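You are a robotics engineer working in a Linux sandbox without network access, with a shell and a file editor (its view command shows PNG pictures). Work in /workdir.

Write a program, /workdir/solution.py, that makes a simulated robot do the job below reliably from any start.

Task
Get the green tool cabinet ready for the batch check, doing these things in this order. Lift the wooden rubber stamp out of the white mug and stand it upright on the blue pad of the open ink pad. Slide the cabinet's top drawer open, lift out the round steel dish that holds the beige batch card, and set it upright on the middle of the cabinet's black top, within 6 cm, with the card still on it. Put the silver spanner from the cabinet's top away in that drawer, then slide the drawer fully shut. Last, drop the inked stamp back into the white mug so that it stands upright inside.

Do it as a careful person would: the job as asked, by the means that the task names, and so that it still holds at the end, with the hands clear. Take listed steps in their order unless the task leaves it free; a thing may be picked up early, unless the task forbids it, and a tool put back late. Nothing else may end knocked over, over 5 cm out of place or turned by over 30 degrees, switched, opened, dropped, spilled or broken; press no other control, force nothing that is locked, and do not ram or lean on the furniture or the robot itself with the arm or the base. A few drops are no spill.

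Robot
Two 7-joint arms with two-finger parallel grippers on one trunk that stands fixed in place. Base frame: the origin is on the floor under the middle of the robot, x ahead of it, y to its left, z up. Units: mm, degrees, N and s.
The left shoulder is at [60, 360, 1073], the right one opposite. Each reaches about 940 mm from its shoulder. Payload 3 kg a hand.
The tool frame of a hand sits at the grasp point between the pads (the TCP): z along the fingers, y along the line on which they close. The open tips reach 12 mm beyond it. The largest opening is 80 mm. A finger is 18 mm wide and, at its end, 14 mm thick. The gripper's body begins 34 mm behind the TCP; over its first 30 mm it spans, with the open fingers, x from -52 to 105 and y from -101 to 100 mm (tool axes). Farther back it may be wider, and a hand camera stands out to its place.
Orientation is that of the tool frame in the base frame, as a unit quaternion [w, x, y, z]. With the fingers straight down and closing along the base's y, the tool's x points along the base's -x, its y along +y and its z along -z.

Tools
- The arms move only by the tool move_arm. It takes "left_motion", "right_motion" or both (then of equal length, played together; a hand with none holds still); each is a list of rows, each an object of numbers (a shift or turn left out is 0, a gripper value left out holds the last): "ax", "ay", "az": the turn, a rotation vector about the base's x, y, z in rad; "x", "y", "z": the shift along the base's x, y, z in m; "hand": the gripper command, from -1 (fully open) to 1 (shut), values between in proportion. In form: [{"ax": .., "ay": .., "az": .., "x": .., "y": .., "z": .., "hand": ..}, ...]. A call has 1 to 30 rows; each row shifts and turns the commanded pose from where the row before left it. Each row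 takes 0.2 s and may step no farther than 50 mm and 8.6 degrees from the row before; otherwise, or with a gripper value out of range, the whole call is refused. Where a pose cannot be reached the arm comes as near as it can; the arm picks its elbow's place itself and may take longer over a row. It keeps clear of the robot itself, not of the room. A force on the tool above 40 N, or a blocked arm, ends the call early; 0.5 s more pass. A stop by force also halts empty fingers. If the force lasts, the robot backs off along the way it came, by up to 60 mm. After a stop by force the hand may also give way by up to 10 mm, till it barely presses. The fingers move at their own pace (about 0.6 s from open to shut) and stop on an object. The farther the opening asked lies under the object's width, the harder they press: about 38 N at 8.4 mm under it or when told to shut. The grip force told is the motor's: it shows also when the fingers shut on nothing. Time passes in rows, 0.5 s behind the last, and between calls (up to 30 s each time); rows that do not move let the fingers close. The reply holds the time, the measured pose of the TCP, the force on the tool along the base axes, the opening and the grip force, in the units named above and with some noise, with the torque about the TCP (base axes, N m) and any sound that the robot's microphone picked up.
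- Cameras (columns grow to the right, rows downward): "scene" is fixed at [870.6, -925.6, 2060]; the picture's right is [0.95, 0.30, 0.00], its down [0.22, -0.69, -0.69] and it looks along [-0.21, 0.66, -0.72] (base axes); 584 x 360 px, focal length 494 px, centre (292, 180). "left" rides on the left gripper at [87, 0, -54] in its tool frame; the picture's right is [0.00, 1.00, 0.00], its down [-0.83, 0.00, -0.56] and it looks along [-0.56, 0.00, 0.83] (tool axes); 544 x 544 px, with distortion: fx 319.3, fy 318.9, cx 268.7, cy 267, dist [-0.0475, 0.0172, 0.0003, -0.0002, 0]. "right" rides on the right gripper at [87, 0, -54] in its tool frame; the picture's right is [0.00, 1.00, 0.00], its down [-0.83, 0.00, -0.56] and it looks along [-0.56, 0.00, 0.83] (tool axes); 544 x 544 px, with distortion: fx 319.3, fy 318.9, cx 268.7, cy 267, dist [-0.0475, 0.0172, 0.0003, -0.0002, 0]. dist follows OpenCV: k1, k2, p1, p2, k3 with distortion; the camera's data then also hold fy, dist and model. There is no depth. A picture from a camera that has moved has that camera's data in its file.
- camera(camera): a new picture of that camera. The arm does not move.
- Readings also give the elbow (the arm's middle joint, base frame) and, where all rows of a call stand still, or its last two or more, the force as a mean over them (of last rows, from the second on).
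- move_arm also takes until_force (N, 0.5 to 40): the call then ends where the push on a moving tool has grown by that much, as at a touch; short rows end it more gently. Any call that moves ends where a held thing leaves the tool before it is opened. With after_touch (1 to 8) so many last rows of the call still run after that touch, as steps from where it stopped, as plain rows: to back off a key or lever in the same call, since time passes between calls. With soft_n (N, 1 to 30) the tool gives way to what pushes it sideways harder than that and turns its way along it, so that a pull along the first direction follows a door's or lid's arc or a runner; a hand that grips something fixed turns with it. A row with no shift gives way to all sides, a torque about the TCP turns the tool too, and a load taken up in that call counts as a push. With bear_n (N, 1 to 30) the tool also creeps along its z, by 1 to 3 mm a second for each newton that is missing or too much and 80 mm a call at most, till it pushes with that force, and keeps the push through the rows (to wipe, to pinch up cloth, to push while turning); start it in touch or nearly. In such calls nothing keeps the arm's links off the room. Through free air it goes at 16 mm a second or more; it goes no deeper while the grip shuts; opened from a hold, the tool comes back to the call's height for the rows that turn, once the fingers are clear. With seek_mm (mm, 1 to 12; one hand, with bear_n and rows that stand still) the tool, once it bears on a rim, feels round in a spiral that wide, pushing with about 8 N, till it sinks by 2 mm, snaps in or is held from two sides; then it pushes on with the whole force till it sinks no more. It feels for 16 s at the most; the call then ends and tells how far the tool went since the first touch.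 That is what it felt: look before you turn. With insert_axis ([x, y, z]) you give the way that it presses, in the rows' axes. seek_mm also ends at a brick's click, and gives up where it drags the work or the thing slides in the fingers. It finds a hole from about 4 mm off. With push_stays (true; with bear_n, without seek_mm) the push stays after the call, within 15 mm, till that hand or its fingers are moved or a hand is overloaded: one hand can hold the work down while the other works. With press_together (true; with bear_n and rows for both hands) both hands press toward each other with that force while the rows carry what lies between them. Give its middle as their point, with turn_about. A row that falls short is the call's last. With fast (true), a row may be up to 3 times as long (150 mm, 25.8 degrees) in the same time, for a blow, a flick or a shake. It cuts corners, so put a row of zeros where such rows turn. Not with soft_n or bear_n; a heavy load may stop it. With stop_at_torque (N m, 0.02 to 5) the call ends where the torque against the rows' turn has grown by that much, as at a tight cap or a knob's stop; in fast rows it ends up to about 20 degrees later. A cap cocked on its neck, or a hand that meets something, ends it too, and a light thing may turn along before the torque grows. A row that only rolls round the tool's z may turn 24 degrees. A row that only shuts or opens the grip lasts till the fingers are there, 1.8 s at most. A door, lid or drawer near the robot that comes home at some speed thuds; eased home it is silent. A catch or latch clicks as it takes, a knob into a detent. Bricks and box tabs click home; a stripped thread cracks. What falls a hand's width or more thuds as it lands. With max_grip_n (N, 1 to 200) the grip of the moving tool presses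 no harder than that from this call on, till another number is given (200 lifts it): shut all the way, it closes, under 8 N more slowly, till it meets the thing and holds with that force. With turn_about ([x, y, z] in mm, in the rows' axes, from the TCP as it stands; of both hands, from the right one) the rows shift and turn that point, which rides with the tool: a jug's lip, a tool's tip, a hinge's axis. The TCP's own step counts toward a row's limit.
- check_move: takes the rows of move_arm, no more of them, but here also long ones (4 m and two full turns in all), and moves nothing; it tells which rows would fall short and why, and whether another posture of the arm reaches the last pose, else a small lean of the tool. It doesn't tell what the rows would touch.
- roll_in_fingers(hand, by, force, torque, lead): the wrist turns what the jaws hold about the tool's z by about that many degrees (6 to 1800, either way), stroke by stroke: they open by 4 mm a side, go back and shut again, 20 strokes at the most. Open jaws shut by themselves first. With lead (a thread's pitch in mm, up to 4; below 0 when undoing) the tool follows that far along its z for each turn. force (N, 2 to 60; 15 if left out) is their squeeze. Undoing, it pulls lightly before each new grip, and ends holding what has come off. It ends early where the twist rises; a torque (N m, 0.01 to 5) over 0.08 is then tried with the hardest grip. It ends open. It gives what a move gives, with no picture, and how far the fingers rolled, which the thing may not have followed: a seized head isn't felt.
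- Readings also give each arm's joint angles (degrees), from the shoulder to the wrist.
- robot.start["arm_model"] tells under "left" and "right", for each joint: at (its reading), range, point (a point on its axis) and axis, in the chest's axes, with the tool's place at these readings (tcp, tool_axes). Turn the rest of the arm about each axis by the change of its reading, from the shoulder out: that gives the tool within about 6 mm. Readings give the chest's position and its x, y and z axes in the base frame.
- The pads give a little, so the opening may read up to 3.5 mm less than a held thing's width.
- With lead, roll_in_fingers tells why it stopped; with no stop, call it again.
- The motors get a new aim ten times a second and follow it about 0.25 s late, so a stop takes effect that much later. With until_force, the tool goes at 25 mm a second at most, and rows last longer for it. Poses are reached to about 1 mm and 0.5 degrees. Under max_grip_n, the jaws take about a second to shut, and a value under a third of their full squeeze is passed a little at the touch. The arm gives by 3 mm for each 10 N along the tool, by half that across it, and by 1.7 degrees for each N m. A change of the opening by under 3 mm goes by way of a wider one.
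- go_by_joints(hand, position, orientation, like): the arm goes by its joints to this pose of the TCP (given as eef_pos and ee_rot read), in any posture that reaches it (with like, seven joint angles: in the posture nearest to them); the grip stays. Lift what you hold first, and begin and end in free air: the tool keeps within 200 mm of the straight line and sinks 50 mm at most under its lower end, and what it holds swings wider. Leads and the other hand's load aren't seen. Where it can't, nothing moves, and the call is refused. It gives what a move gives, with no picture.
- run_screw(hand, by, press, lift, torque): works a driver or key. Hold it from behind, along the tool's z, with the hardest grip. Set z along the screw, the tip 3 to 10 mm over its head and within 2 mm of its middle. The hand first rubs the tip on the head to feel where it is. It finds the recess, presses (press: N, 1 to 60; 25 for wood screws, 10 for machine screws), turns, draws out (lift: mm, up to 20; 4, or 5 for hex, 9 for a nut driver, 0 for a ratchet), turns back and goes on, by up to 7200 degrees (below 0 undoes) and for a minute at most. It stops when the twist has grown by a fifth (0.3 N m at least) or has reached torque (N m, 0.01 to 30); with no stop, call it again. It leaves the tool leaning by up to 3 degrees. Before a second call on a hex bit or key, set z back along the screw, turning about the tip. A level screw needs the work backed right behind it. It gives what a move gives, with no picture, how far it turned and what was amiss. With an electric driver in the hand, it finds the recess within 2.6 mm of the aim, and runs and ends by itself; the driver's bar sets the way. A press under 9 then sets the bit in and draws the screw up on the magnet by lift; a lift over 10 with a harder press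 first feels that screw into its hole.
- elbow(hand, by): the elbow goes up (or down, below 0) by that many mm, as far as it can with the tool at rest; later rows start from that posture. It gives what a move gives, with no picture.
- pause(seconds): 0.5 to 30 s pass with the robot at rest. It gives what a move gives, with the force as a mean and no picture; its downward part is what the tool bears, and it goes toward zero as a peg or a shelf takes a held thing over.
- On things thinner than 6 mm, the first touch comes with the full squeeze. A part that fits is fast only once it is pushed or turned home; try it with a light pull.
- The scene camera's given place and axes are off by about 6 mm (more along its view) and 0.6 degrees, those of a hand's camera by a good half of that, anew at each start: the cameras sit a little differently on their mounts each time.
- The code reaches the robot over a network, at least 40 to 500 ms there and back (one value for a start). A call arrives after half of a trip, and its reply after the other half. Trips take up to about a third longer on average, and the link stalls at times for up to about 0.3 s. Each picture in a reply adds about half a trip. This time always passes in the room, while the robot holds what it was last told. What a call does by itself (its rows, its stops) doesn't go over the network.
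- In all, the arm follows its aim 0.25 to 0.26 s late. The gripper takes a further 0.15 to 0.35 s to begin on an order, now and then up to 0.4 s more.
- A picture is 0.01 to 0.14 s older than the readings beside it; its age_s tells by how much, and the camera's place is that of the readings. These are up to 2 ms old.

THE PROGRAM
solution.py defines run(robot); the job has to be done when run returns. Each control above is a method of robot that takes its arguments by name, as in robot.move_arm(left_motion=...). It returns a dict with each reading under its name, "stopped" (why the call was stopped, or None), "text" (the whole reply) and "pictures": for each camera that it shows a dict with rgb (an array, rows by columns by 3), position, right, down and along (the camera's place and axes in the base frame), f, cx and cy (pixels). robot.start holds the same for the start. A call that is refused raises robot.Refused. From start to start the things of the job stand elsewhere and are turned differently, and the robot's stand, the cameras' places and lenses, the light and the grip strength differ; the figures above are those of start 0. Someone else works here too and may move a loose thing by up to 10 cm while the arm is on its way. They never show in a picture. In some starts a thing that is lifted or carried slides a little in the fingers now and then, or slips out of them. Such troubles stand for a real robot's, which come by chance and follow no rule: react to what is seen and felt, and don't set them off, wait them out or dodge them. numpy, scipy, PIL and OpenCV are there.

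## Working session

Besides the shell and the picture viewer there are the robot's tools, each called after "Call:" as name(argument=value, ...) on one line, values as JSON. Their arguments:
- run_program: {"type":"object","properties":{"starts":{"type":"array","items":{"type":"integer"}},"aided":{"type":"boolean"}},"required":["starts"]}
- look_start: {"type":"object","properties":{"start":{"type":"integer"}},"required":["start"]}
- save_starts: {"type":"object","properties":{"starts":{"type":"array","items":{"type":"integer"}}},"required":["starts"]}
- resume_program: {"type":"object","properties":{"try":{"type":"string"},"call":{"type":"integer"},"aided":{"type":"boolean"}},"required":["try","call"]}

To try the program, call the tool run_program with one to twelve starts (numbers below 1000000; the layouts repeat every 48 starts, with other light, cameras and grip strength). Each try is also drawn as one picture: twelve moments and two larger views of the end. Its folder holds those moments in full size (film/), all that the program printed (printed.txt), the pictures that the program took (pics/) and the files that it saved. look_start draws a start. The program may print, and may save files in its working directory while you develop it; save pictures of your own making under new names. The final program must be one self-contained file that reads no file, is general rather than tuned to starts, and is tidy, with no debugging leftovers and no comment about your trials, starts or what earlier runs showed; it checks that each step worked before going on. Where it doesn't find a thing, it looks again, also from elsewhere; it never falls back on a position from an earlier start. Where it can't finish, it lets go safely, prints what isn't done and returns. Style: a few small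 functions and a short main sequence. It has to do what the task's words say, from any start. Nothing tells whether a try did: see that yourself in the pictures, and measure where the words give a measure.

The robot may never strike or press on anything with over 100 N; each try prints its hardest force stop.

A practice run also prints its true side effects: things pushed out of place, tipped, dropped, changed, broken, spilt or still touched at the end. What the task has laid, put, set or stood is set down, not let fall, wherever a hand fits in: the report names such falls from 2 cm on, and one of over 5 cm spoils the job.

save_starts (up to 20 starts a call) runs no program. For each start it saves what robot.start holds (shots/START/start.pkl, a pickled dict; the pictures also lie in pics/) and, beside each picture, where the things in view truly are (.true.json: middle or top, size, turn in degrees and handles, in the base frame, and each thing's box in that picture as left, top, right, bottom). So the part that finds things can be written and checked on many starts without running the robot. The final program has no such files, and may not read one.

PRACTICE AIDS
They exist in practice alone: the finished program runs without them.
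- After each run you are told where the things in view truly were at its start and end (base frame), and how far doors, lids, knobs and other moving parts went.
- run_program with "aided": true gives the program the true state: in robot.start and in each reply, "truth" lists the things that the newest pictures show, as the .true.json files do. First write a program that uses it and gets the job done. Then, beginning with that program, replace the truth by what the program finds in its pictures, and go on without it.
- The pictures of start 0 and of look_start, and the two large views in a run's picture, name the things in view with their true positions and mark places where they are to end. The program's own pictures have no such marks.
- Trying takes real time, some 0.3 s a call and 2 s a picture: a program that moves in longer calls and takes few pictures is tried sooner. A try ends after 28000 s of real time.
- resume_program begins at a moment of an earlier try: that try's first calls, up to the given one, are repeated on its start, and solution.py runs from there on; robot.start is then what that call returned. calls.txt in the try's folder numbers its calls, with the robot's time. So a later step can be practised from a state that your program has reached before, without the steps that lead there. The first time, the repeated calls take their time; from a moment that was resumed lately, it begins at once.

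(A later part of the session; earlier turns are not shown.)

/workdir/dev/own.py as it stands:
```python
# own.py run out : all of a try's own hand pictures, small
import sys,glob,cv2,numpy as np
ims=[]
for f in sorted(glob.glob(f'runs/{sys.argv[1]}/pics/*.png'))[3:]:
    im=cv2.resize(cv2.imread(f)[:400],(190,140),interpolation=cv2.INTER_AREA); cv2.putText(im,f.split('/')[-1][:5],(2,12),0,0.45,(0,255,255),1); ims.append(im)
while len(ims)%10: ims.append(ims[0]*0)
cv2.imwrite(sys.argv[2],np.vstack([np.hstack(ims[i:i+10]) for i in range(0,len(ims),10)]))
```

Call:
run_program(starts=[566,567,568,569,570,571,572,573,574,575,576,577])

```text
start 566: the program ran to its end; ended at 350 s after 158 calls; force stops 0; side effects: none; picture: runs/069_start566/film.png
truly, at the start (base frame, mm): rubber stamp middle [750.0, -204.0, 1003.0], turned 0.0 degrees; ink pad top [785.0, 169.0, 974.0], turned -132.0 degrees; top tool cabinet drawer middle [719.0, -50.0, 872.0], slid to 0.0 (shut 0.0, open 375.0); tool cabinet top top [818.0, -50.0, 960.0], turned -90.0 degrees; spanner middle [627.0, -8.0, 964.0], turned -100.0 degrees; enamel mug middle [765.0, -204.0, 1000.0], turned 0.0 degrees; ink pad middle [812.0, 145.0, 968.0], turned -132.0 degrees
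truly, at the end (base frame, mm): rubber stamp middle [750.0, -206.0, 1003.0], turned 0.0 degrees; ink pad top [786.0, 170.0, 974.0], turned -133.0 degrees; top tool cabinet drawer middle [719.0, -50.0, 872.0], slid to -0.0 (shut 0.0, open 375.0); steel parts dish middle [816.0, -53.0, 977.0], turned 40.0 degrees; tool cabinet top top [818.0, -50.0, 960.0], turned -90.0 degrees; enamel mug middle [765.0, -204.0, 1000.0], turned 0.0 degrees
truly, parts that move: top tool cabinet drawer slides from 0 (shut) to 375 (open) mm: 0 at the start, 0 to 364.7 on the way, -0 at the end; second tool cabinet drawer slides from 0 (shut) to 375 (open) mm: 0 at the start, 0 to 0 on the way, 0 at the end; third tool cabinet drawer slides from 0 (shut) to 375 (open) mm: 0 at the start, 0 to 0 on the way, 0 at the end; fourth tool cabinet drawer slides from 0 (shut) to 375 (open) mm: 0 at the start, 0 to 0 on the way, 0 at the end

start 567: the program ran to its end; ended at 245 s after 116 calls; force stops 0; side effects: none; picture: runs/069_start567/film.png
truly, at the start (base frame, mm): rubber stamp middle [800.0, -250.0, 1003.0], turned 0.0 degrees; ink pad top [740.0, 94.0, 974.0], turned 21.0 degrees; top tool cabinet drawer middle [769.0, -100.0, 872.0], slid to 0.0 (shut 0.0, open 375.0); tool cabinet top top [868.0, -100.0, 960.0], turned -90.0 degrees; spanner middle [753.0, -77.0, 964.0], turned -73.0 degrees; enamel mug middle [815.0, -250.0, 1000.0], turned 0.0 degrees; ink pad middle [727.0, 128.0, 968.0], turned 21.0 degrees
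truly, at the end (base frame, mm): rubber stamp middle [798.0, -252.0, 1003.0], turned 4.0 degrees; ink pad top [741.0, 95.0, 974.0], turned 21.0 degrees; top tool cabinet drawer middle [769.0, -100.0, 872.0], slid to -0.0 (shut 0.0, open 375.0); steel parts dish middle [868.0, -107.0, 977.0], turned 38.0 degrees; tool cabinet top top [868.0, -100.0, 960.0], turned -90.0 degrees; spanner middle [832.0, -102.0, 856.0], turned 1.0 degrees; enamel mug middle [815.0, -250.0, 1000.0], turned 0.0 degrees
truly, parts that move: top tool cabinet drawer slides from 0 (shut) to 375 (open) mm: 0 at the start, 0 to 363.7 on the way, -0 at the end; second tool cabinet drawer slides from 0 (shut) to 375 (open) mm: 0 at the start, 0 to 0 on the way, 0 at the end; third tool cabinet drawer slides from 0 (shut) to 375 (open) mm: 0 at the start, 0 to 0 on the way, 0 at the end; fourth tool cabinet drawer slides from 0 (shut) to 375 (open) mm: 0 at the start, 0 to 0 on the way, 0 at the end

start 568: the program ran to its end; ended at 370 s after 164 calls; force stops 0; side effects: none; picture: runs/069_start568/film.png
truly, at the start (base frame, mm): rubber stamp middle [955.0, -177.0, 1003.0], turned 45.0 degrees; ink pad top [876.0, 141.0, 974.0], turned 49.0 degrees; top tool cabinet drawer middle [756.0, -93.0, 872.0], slid to 0.0 (shut 0.0, open 375.0); tool cabinet top top [826.0, -23.0, 960.0], turned -45.0 degrees; spanner middle [600.0, 15.0, 964.0], turned 21.0 degrees; enamel mug middle [965.0, -166.0, 1000.0], turned 45.0 degrees
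truly, at the end (base frame, mm): rubber stamp middle [956.0, -180.0, 1003.0], turned -32.0 degrees; ink pad top [876.0, 141.0, 974.0], turned 49.0 degrees; top tool cabinet drawer middle [756.0, -93.0, 872.0], slid to -0.0 (shut 0.0, open 375.0); steel parts dish middle [824.0, -26.0, 977.0], turned 45.0 degrees; tool cabinet top top [826.0, -23.0, 960.0], turned -45.0 degrees; enamel mug middle [964.0, -168.0, 1000.0], turned 45.0 degrees
truly, parts that move: top tool cabinet drawer slides from 0 (shut) to 375 (open) mm: 0 at the start, 0 to 367.9 on the way, -0 at the end; second tool cabinet drawer slides from 0 (shut) to 375 (open) mm: 0 at the start, 0 to 0 on the way, 0 at the end; third tool cabinet drawer slides from 0 (shut) to 375 (open) mm: 0 at the start, 0 to 0 on the way, 0 at the end; fourth tool cabinet drawer slides from 0 (shut) to 375 (open) mm: 0 at the start, 0 to 0 on the way, 0 at the end

start 569: the program ran to its end; ended at 175 s after 80 calls; force stops 0; side effects: none; picture: runs/069_start569/film.png
truly, at the start (base frame, mm): rubber stamp middle [718.0, 293.0, 1003.0], turned 45.0 degrees; ink pad top [621.0, 671.0, 974.0], turned 69.0 degrees; top tool cabinet drawer middle [579.0, 438.0, 872.0], slid to 0.0 (shut 0.0, open 375.0); tool cabinet top top [649.0, 508.0, 960.0], turned -45.0 degrees; spanner middle [575.0, 394.0, 964.0], turned 128.0 degrees; enamel mug middle [728.0, 304.0, 1000.0], turned 45.0 degrees
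truly, at the end (base frame, mm): rubber stamp middle [621.0, 669.0, 1013.0], turned 69.0 degrees; ink pad top [621.0, 672.0, 974.0], turned 69.0 degrees; top tool cabinet drawer middle [460.0, 318.0, 872.0], slid to 169.0 (shut 0.0, open 375.0); tool cabinet top top [649.0, 508.0, 960.0], turned -45.0 degrees; spanner middle [575.0, 394.0, 964.0], turned 128.0 degrees; enamel mug middle [728.0, 304.0, 1000.0], turned 45.0 degrees; ink pad middle [587.0, 685.0, 968.0], turned 69.0 degrees
truly, parts that move: top tool cabinet drawer slides from 0 (shut) to 375 (open) mm: 0 at the start, 0 to 169 on the way, 169 at the end; second tool cabinet drawer slides from 0 (shut) to 375 (open) mm: 0 at the start, 0 to 0 on the way, 0 at the end; third tool cabinet drawer slides from 0 (shut) to 375 (open) mm: 0 at the start, 0 to 0 on the way, 0 at the end; fourth tool cabinet drawer slides from 0 (shut) to 375 (open) mm: 0 at the start, 0 to 0 on the way, 0 at the end
Stopped: I can't find the dish. Not done: set the dish on the middle of the top; put the spanner in the drawer; shut the drawer; put the stamp back in the mug

start 570: the program ran to its end; ended at 404 s after 193 calls; force stops 0; side effects: none; picture: runs/069_start570/film.png
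truly, at the start (base frame, mm): rubber stamp middle [750.0, -264.0, 1003.0], turned 0.0 degrees; ink pad top [939.0, 101.0, 974.0], turned 120.0 degrees; top tool cabinet drawer middle [719.0, -100.0, 872.0], slid to 0.0 (shut 0.0, open 375.0); tool cabinet top top [818.0, -100.0, 960.0], turned -90.0 degrees; spanner middle [712.0, -68.0, 964.0], turned 102.0 degrees; enamel mug middle [765.0, -264.0, 1000.0], turned 0.0 degrees
truly, at the end (base frame, mm): rubber stamp middle [746.0, -264.0, 1003.0], turned 1.0 degrees; ink pad top [939.0, 101.0, 974.0], turned 120.0 degrees; top tool cabinet drawer middle [719.0, -100.0, 872.0], slid to -0.0 (shut 0.0, open 375.0); steel parts dish middle [820.0, -96.0, 977.0], turned -54.0 degrees; tool cabinet top top [818.0, -100.0, 960.0], turned -90.0 degrees; enamel mug middle [765.0, -263.0, 1000.0], turned 0.0 degrees
truly, parts that move: top tool cabinet drawer slides from 0 (shut) to 375 (open) mm: 0 at the start, 0 to 366.3 on the way, -0 at the end; second tool cabinet drawer slides from 0 (shut) to 375 (open) mm: 0 at the start, 0 to 0 on the way, 0 at the end; third tool cabinet drawer slides from 0 (shut) to 375 (open) mm: 0 at the start, 0 to 0 on the way, 0 at the end

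start 571: the program ran to its end; ended at 262 s after 119 calls; force stops 0; side effects: none; picture: runs/069_start571/film.png
truly, at the start (base frame, mm): rubber stamp middle [699.0, -300.0, 1003.0], turned 0.0 degrees; ink pad top [776.0, 39.0, 974.0], turned 1.0 degrees; top tool cabinet drawer middle [719.0, -100.0, 872.0], slid to 0.0 (shut 0.0, open 375.0); tool cabinet top top [818.0, -100.0, 960.0], turned -90.0 degrees; spanner middle [653.0, -100.0, 964.0], turned 81.0 degrees; enamel mug middle [714.0, -300.0, 1000.0], turned 0.0 degrees; ink pad middle [775.0, 75.0, 968.0], turned 1.0 degrees
truly, at the end (base frame, mm): rubber stamp middle [699.0, -296.0, 1003.0], turned -71.0 degrees; ink pad top [776.0, 39.0, 974.0], turned 1.0 degrees; top tool cabinet drawer middle [719.0, -100.0, 872.0], slid to -0.0 (shut 0.0, open 375.0); steel parts dish middle [814.0, -105.0, 977.0], turned -120.0 degrees; tool cabinet top top [818.0, -100.0, 960.0], turned -90.0 degrees; spanner middle [780.0, -104.0, 856.0], turned 91.0 degrees; enamel mug middle [714.0, -299.0, 1000.0], turned 0.0 degrees
truly, parts that move: top tool cabinet drawer slides from 0 (shut) to 375 (open) mm: 0 at the start, 0 to 363.2 on the way, -0 at the end; second tool cabinet drawer slides from 0 (shut) to 375 (open) mm: 0 at the start, 0 to 0 on the way, 0 at the end; third tool cabinet drawer slides from 0 (shut) to 375 (open) mm: 0 at the start, 0 to 0 on the way, 0 at the end; fourth tool cabinet drawer slides from 0 (shut) to 375 (open) mm: 0 at the start, 0 to 0 on the way, 0 at the end

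start 572: the program ran to its end; ended at 452 s after 218 calls; force stops 0; side effects: none; picture: runs/069_start572/film.png
truly, at the start (base frame, mm): rubber stamp middle [800.0, -151.0, 1003.0], turned 0.0 degrees; ink pad top [728.0, 230.0, 974.0], turned -76.0 degrees; top tool cabinet drawer middle [769.0, 0.0, 872.0], slid to 0.0 (shut 0.0, open 375.0); tool cabinet top top [868.0, 0.0, 960.0], turned -90.0 degrees; spanner middle [708.0, -48.0, 964.0], turned -77.0 degrees; enamel mug middle [815.0, -151.0, 1000.0], turned 0.0 degrees; ink pad middle [763.0, 239.0, 968.0], turned -76.0 degrees
truly, at the end (base frame, mm): rubber stamp middle [799.0, -150.0, 1003.0], turned 165.0 degrees; ink pad top [728.0, 230.0, 974.0], turned -76.0 degrees; top tool cabinet drawer middle [769.0, 0.0, 872.0], slid to -0.0 (shut 0.0, open 375.0); steel parts dish middle [863.0, -3.0, 977.0], turned -37.0 degrees; tool cabinet top top [868.0, 0.0, 960.0], turned -90.0 degrees; enamel mug middle [815.0, -151.0, 1000.0], turned -1.0 degrees; rubber mallet middle [420.0, -778.0, 929.0], turned 85.0 degrees
truly, parts that move: top tool cabinet drawer slides from 0 (shut) to 375 (open) mm: 0 at the start, 0 to 365.7 on the way, -0 at the end; second tool cabinet drawer slides from 0 (shut) to 375 (open) mm: 0 at the start, 0 to 0 on the way, 0 at the end; third tool cabinet drawer slides from 0 (shut) to 375 (open) mm: 0 at the start, 0 to 0 on the way, 0 at the end; fourth tool cabinet drawer slides from 0 (shut) to 375 (open) mm: 0 at the start, 0 to 0 on the way, 0 at the end

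start 573: the program ran to its end; ended at 361 s after 178 calls; force stops 0; side effects: none; picture: runs/069_start573/film.png
truly, at the start (base frame, mm): rubber stamp middle [750.0, -251.0, 1003.0], turned 0.0 degrees; ink pad top [798.0, 188.0, 974.0], turned 171.0 degrees; top tool cabinet drawer middle [719.0, -100.0, 872.0], slid to 0.0 (shut 0.0, open 375.0); tool cabinet top top [818.0, -100.0, 960.0], turned -90.0 degrees; spanner middle [674.0, -44.0, 964.0], turned 50.0 degrees; enamel mug middle [765.0, -251.0, 1000.0], turned 0.0 degrees
truly, at the end (base frame, mm): rubber stamp middle [747.0, -252.0, 1003.0], turned 1.0 degrees; ink pad top [798.0, 188.0, 974.0], turned 171.0 degrees; top tool cabinet drawer middle [719.0, -100.0, 872.0], slid to -0.0 (shut 0.0, open 375.0); steel parts dish middle [816.0, -102.0, 977.0], turned 120.0 degrees; tool cabinet top top [818.0, -100.0, 960.0], turned -90.0 degrees; enamel mug middle [765.0, -251.0, 1000.0], turned 0.0 degrees
truly, parts that move: top tool cabinet drawer slides from 0 (shut) to 375 (open) mm: 0 at the start, 0 to 363 on the way, -0 at the end; second tool cabinet drawer slides from 0 (shut) to 375 (open) mm: 0 at the start, 0 to 0 on the way, 0 at the end; third tool cabinet drawer slides from 0 (shut) to 375 (open) mm: 0 at the start, 0 to 0 on the way, 0 at the end; fourth tool cabinet drawer slides from 0 (shut) to 375 (open) mm: 0 at the start, 0 to 0 on the way, 0 at the end

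start 574: the program ran to its end; ended at 365 s after 158 calls; force stops 0; side effects: none; picture: runs/069_start574/film.png
truly, at the start (base frame, mm): rubber stamp middle [750.0, -191.0, 1003.0], turned 0.0 degrees; ink pad top [883.0, 212.0, 974.0], turned 97.0 degrees; top tool cabinet drawer middle [719.0, -50.0, 872.0], slid to 0.0 (shut 0.0, open 375.0); tool cabinet top top [818.0, -50.0, 960.0], turned -90.0 degrees; spanner middle [713.0, 65.0, 964.0], turned 16.0 degrees; enamel mug middle [765.0, -191.0, 1000.0], turned 0.0 degrees
truly, at the end (base frame, mm): rubber stamp middle [752.0, -194.0, 1003.0], turned -2.0 degrees; ink pad top [883.0, 212.0, 974.0], turned 97.0 degrees; top tool cabinet drawer middle [719.0, -50.0, 872.0], slid to -0.0 (shut 0.0, open 375.0); steel parts dish middle [817.0, -50.0, 977.0], turned -140.0 degrees; tool cabinet top top [818.0, -50.0, 960.0], turned -90.0 degrees; enamel mug middle [765.0, -191.0, 1000.0], turned 0.0 degrees
truly, parts that move: top tool cabinet drawer slides from 0 (shut) to 375 (open) mm: 0 at the start, 0 to 363.9 on the way, -0 at the end; second tool cabinet drawer slides from 0 (shut) to 375 (open) mm: 0 at the start, 0 to 0 on the way, 0 at the end; third tool cabinet drawer slides from 0 (shut) to 375 (open) mm: 0 at the start, 0 to 0 on the way, 0 at the end; fourth tool cabinet drawer slides from 0 (shut) to 375 (open) mm: 0 at the start, 0 to 0 on the way, 0 at the end

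start 575: the program ran to its end; ended at 318 s after 137 calls; force stops 0; side effects: none; picture: runs/069_start575/film.png
truly, at the start (base frame, mm): rubber stamp middle [733.0, 450.0, 1003.0], turned 45.0 degrees; ink pad top [454.0, 728.0, 974.0], turned -113.0 degrees; top tool cabinet drawer middle [544.0, 544.0, 872.0], slid to 0.0 (shut 0.0, open 375.0); tool cabinet top top [614.0, 614.0, 960.0], turned -45.0 degrees; spanner middle [557.0, 456.0, 964.0], turned -2.0 degrees; enamel mug middle [743.0, 460.0, 1000.0], turned 45.0 degrees; ink pad middle [487.0, 714.0, 968.0], turned -113.0 degrees
truly, at the end (base frame, mm): rubber stamp middle [729.0, 454.0, 1003.0], turned 43.0 degrees; ink pad top [454.0, 727.0, 974.0], turned -113.0 degrees; top tool cabinet drawer middle [544.0, 544.0, 872.0], slid to -0.0 (shut 0.0, open 375.0); steel parts dish middle [616.0, 613.0, 977.0], turned -33.0 degrees; tool cabinet top top [614.0, 614.0, 960.0], turned -45.0 degrees; enamel mug middle [743.0, 460.0, 1000.0], turned 45.0 degrees; batch card middle [616.0, 613.0, 974.0], turned -33.0 degrees; ink pad middle [487.0, 713.0, 968.0], turned -113.0 degrees; green sole unit middle [423.0, -635.0, 921.0], turned 135.0 degrees
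truly, parts that move: top tool cabinet drawer slides from 0 (shut) to 375 (open) mm: 0 at the start, 0 to 217.3 on the way, -0 at the end; second tool cabinet drawer slides from 0 (shut) to 375 (open) mm: 0 at the start, 0 to 0 on the way, 0 at the end; third tool cabinet drawer slides from 0 (shut) to 375 (open) mm: 0 at the start, 0 to 0 on the way, 0 at the end; fourth tool cabinet drawer slides from 0 (shut) to 375 (open) mm: 0 at the start, 0 to 0 on the way, 0 at the end

start 576: the program ran to its end; ended at 395 s after 163 calls; force stops 0; side effects: none; picture: runs/069_start576/film.png
truly, at the start (base frame, mm): rubber stamp middle [875.0, -45.0, 1003.0], turned 45.0 degrees; ink pad top [627.0, 349.0, 974.0], turned -160.0 degrees; top tool cabinet drawer middle [685.0, 49.0, 872.0], slid to 0.0 (shut 0.0, open 375.0); tool cabinet top top [755.0, 119.0, 960.0], turned -45.0 degrees; spanner middle [742.0, -94.0, 964.0], turned -62.0 degrees; enamel mug middle [885.0, -34.0, 1000.0], turned 45.0 degrees; ink pad middle [639.0, 316.0, 968.0], turned -160.0 degrees
truly, at the end (base frame, mm): rubber stamp middle [874.0, -43.0, 1003.0], turned -32.0 degrees; ink pad top [627.0, 349.0, 974.0], turned -159.0 degrees; top tool cabinet drawer middle [685.0, 49.0, 872.0], slid to -0.0 (shut 0.0, open 375.0); steel parts dish middle [756.0, 119.0, 977.0], turned -76.0 degrees; tool cabinet top top [755.0, 119.0, 960.0], turned -45.0 degrees; enamel mug middle [885.0, -34.0, 1000.0], turned 45.0 degrees
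truly, parts that move: top tool cabinet drawer slides from 0 (shut) to 375 (open) mm: 0 at the start, 0 to 363.3 on the way, -0 at the end; second tool cabinet drawer slides from 0 (shut) to 375 (open) mm: 0 at the start, 0 to 0 on the way, 0 at the end; third tool cabinet drawer slides from 0 (shut) to 375 (open) mm: 0 at the start, 0 to 0 on the way, 0 at the end; fourth tool cabinet drawer slides from 0 (shut) to 375 (open) mm: 0 at the start, 0 to 0 on the way, 0 at the end

start 577: the program ran to its end; ended at 438 s after 178 calls; force stops 0; side effects: none; picture: runs/069_start577/film.png
truly, at the start (base frame, mm): rubber stamp middle [790.0, -300.0, 1003.0], turned 0.0 degrees; ink pad top [916.0, 38.0, 974.0], turned -76.0 degrees; top tool cabinet drawer middle [719.0, -100.0, 872.0], slid to 0.0 (shut 0.0, open 375.0); tool cabinet top top [818.0, -100.0, 960.0], turned -90.0 degrees; spanner middle [723.0, 41.0, 964.0], turned -11.0 degrees; enamel mug middle [805.0, -300.0, 1000.0], turned 0.0 degrees
truly, at the end (base frame, mm): rubber stamp middle [788.0, -298.0, 1003.0], turned 0.0 degrees; ink pad top [916.0, 38.0, 974.0], turned -76.0 degrees; top tool cabinet drawer middle [719.0, -100.0, 872.0], slid to -0.0 (shut 0.0, open 375.0); steel parts dish middle [819.0, -97.0, 977.0], turned 39.0 degrees; tool cabinet top top [818.0, -100.0, 960.0], turned -90.0 degrees; enamel mug middle [805.0, -300.0, 1000.0], turned 0.0 degrees
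truly, parts that move: top tool cabinet drawer slides from 0 (shut) to 375 (open) mm: 0 at the start, 0 to 363.6 on the way, -0 at the end; second tool cabinet drawer slides from 0 (shut) to 375 (open) mm: 0 at the start, 0 to 0 on the way, 0 at the end; third tool cabinet drawer slides from 0 (shut) to 375 (open) mm: 0 at the start, 0 to 0 on the way, 0 at the end; fourth tool cabinet drawer slides from 0 (shut) to 375 (open) mm: 0 at the start, 0 to 0 on the way, 0 at the end
```

```bash
cd /workdir; cmp solution.py dev/pure_v6.py && echo same; for d in runs/069_*; do echo "$d: $(cat $d/printed.txt | head -c 200)"; done; cat dev/sheet.py; python dev/sheet.py 069 /tmp/s069.png
```

```text
same
runs/069_start566: 
runs/069_start567: 
runs/069_start568: 
runs/069_start569: Stopped: I can't find the dish. Not done: set the dish on the middle of the top; put the spanner in the drawer; shut the drawer; put the stamp back in the mug
runs/069_start570: 
runs/069_start571: 
runs/069_start572: 
runs/069_start573: 
runs/069_start574: 
runs/069_start575: 
runs/069_start576: 
runs/069_start577: 
# sheet.py runprefix out : for each try, the film frames nearest the spanner's stowing and the end
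import sys,glob,cv2,numpy as np
rows=[]
for d in sorted(glob.glob(f'runs/{sys.argv[1]}_start*')):
    fs=sorted(glob.glob(d+'/film/*.png')); ims=[]
    for i in (7,8,11):
        im=cv2.imread(fs[i]); im=cv2.resize(im,(330,int(330*im.shape[0]/im.shape[1])),interpolation=cv2.INTER_AREA)
        cv2.putText(im,d.split('start')[1]+' '+fs[i].split('_')[-1][:-4],(3,14),0,0.5,(0,255,255),1); ims.append(im)
    rows.append(np.hstack(ims))
if len(rows)%2: rows.append(rows[0]*0)
cv2.imwrite(sys.argv[2],np.vstack([np.hstack(rows[i:i+2]) for i in range(0,len(rows),2)]))
```

View /tmp/s069.png

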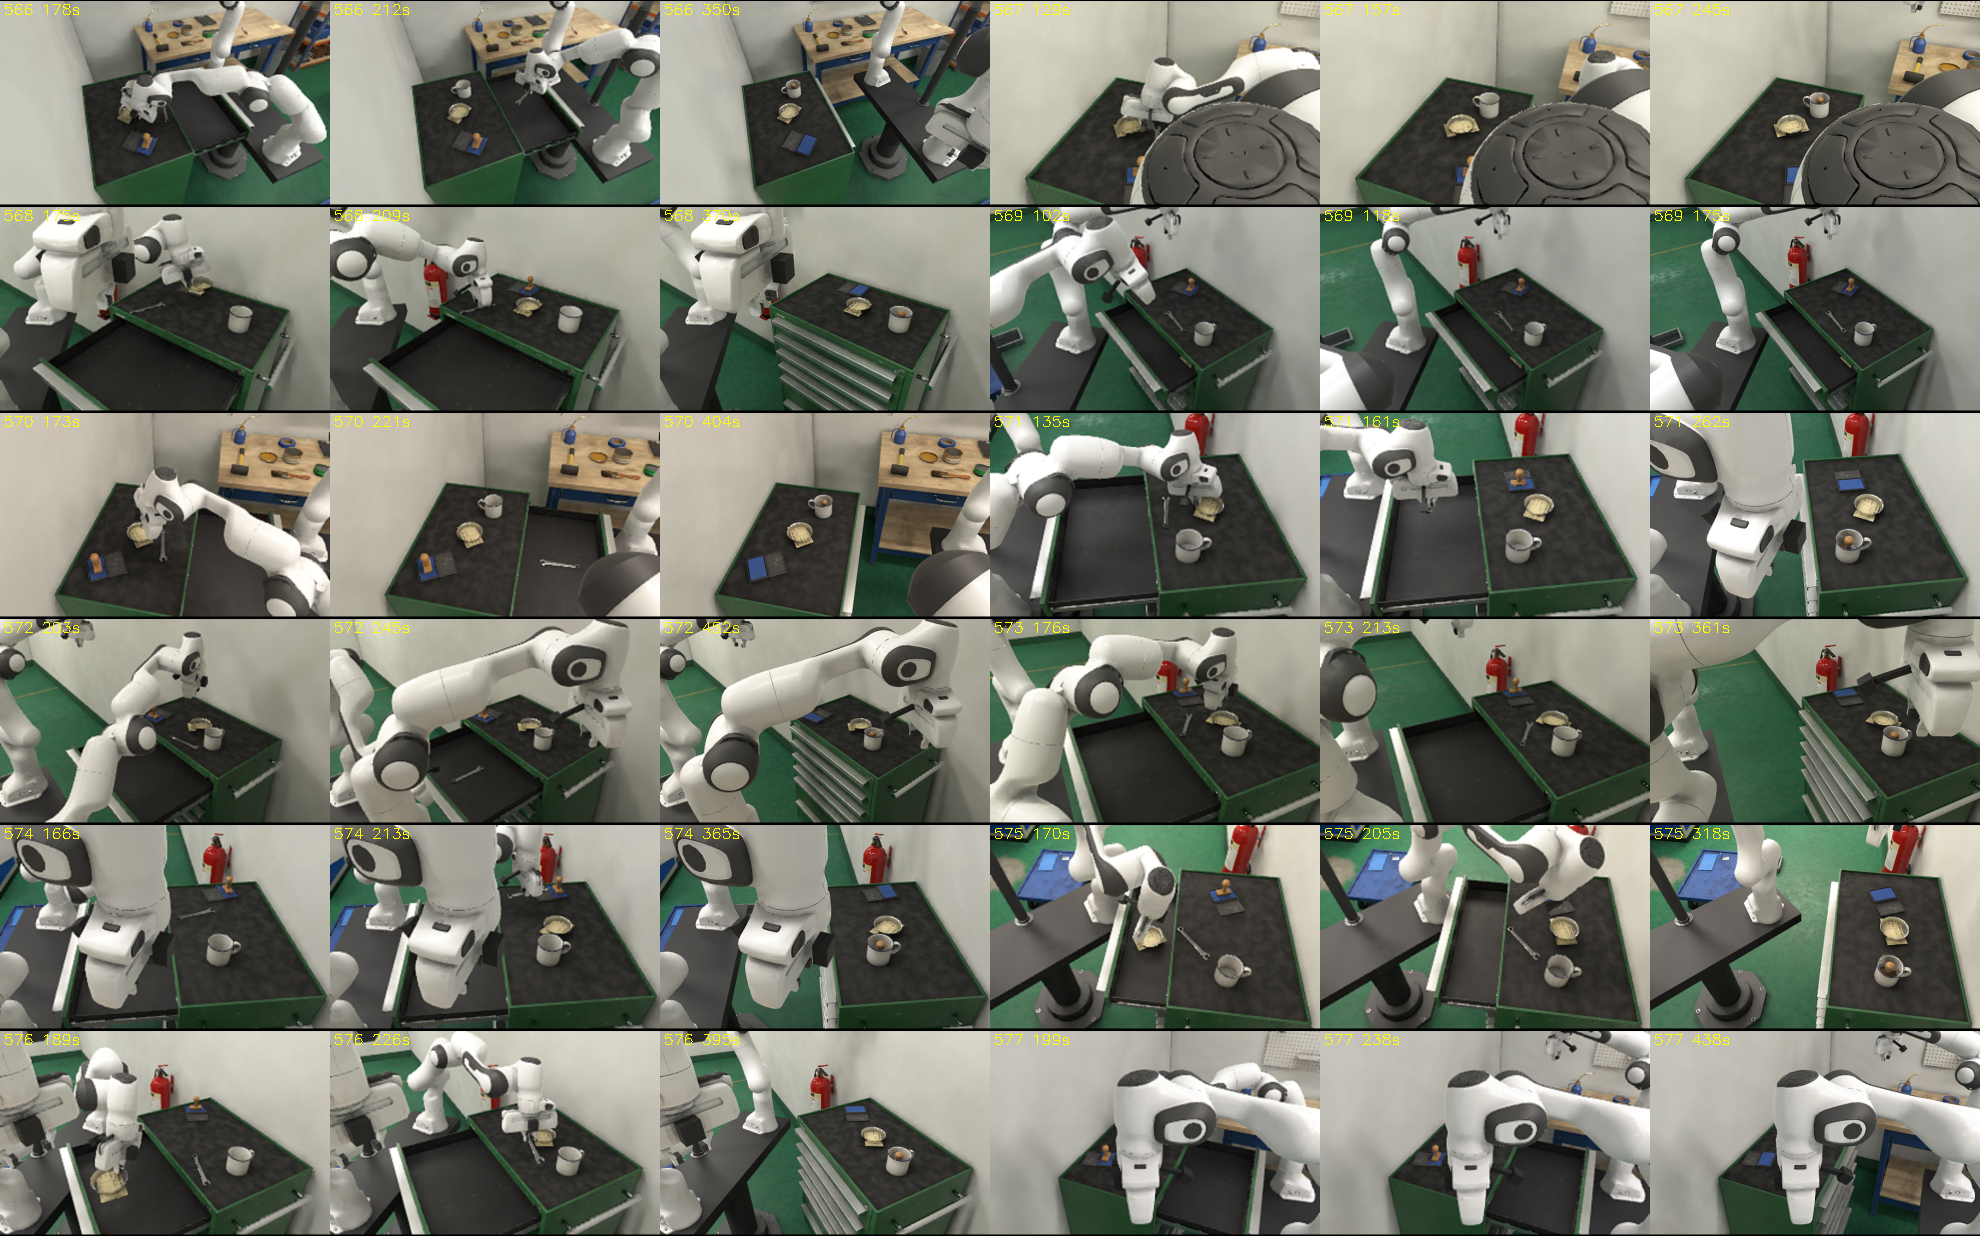

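```bash
cd /workdir && python dev/own.py 069_start577 /tmp/o577.png
```

```text
(no output)
```

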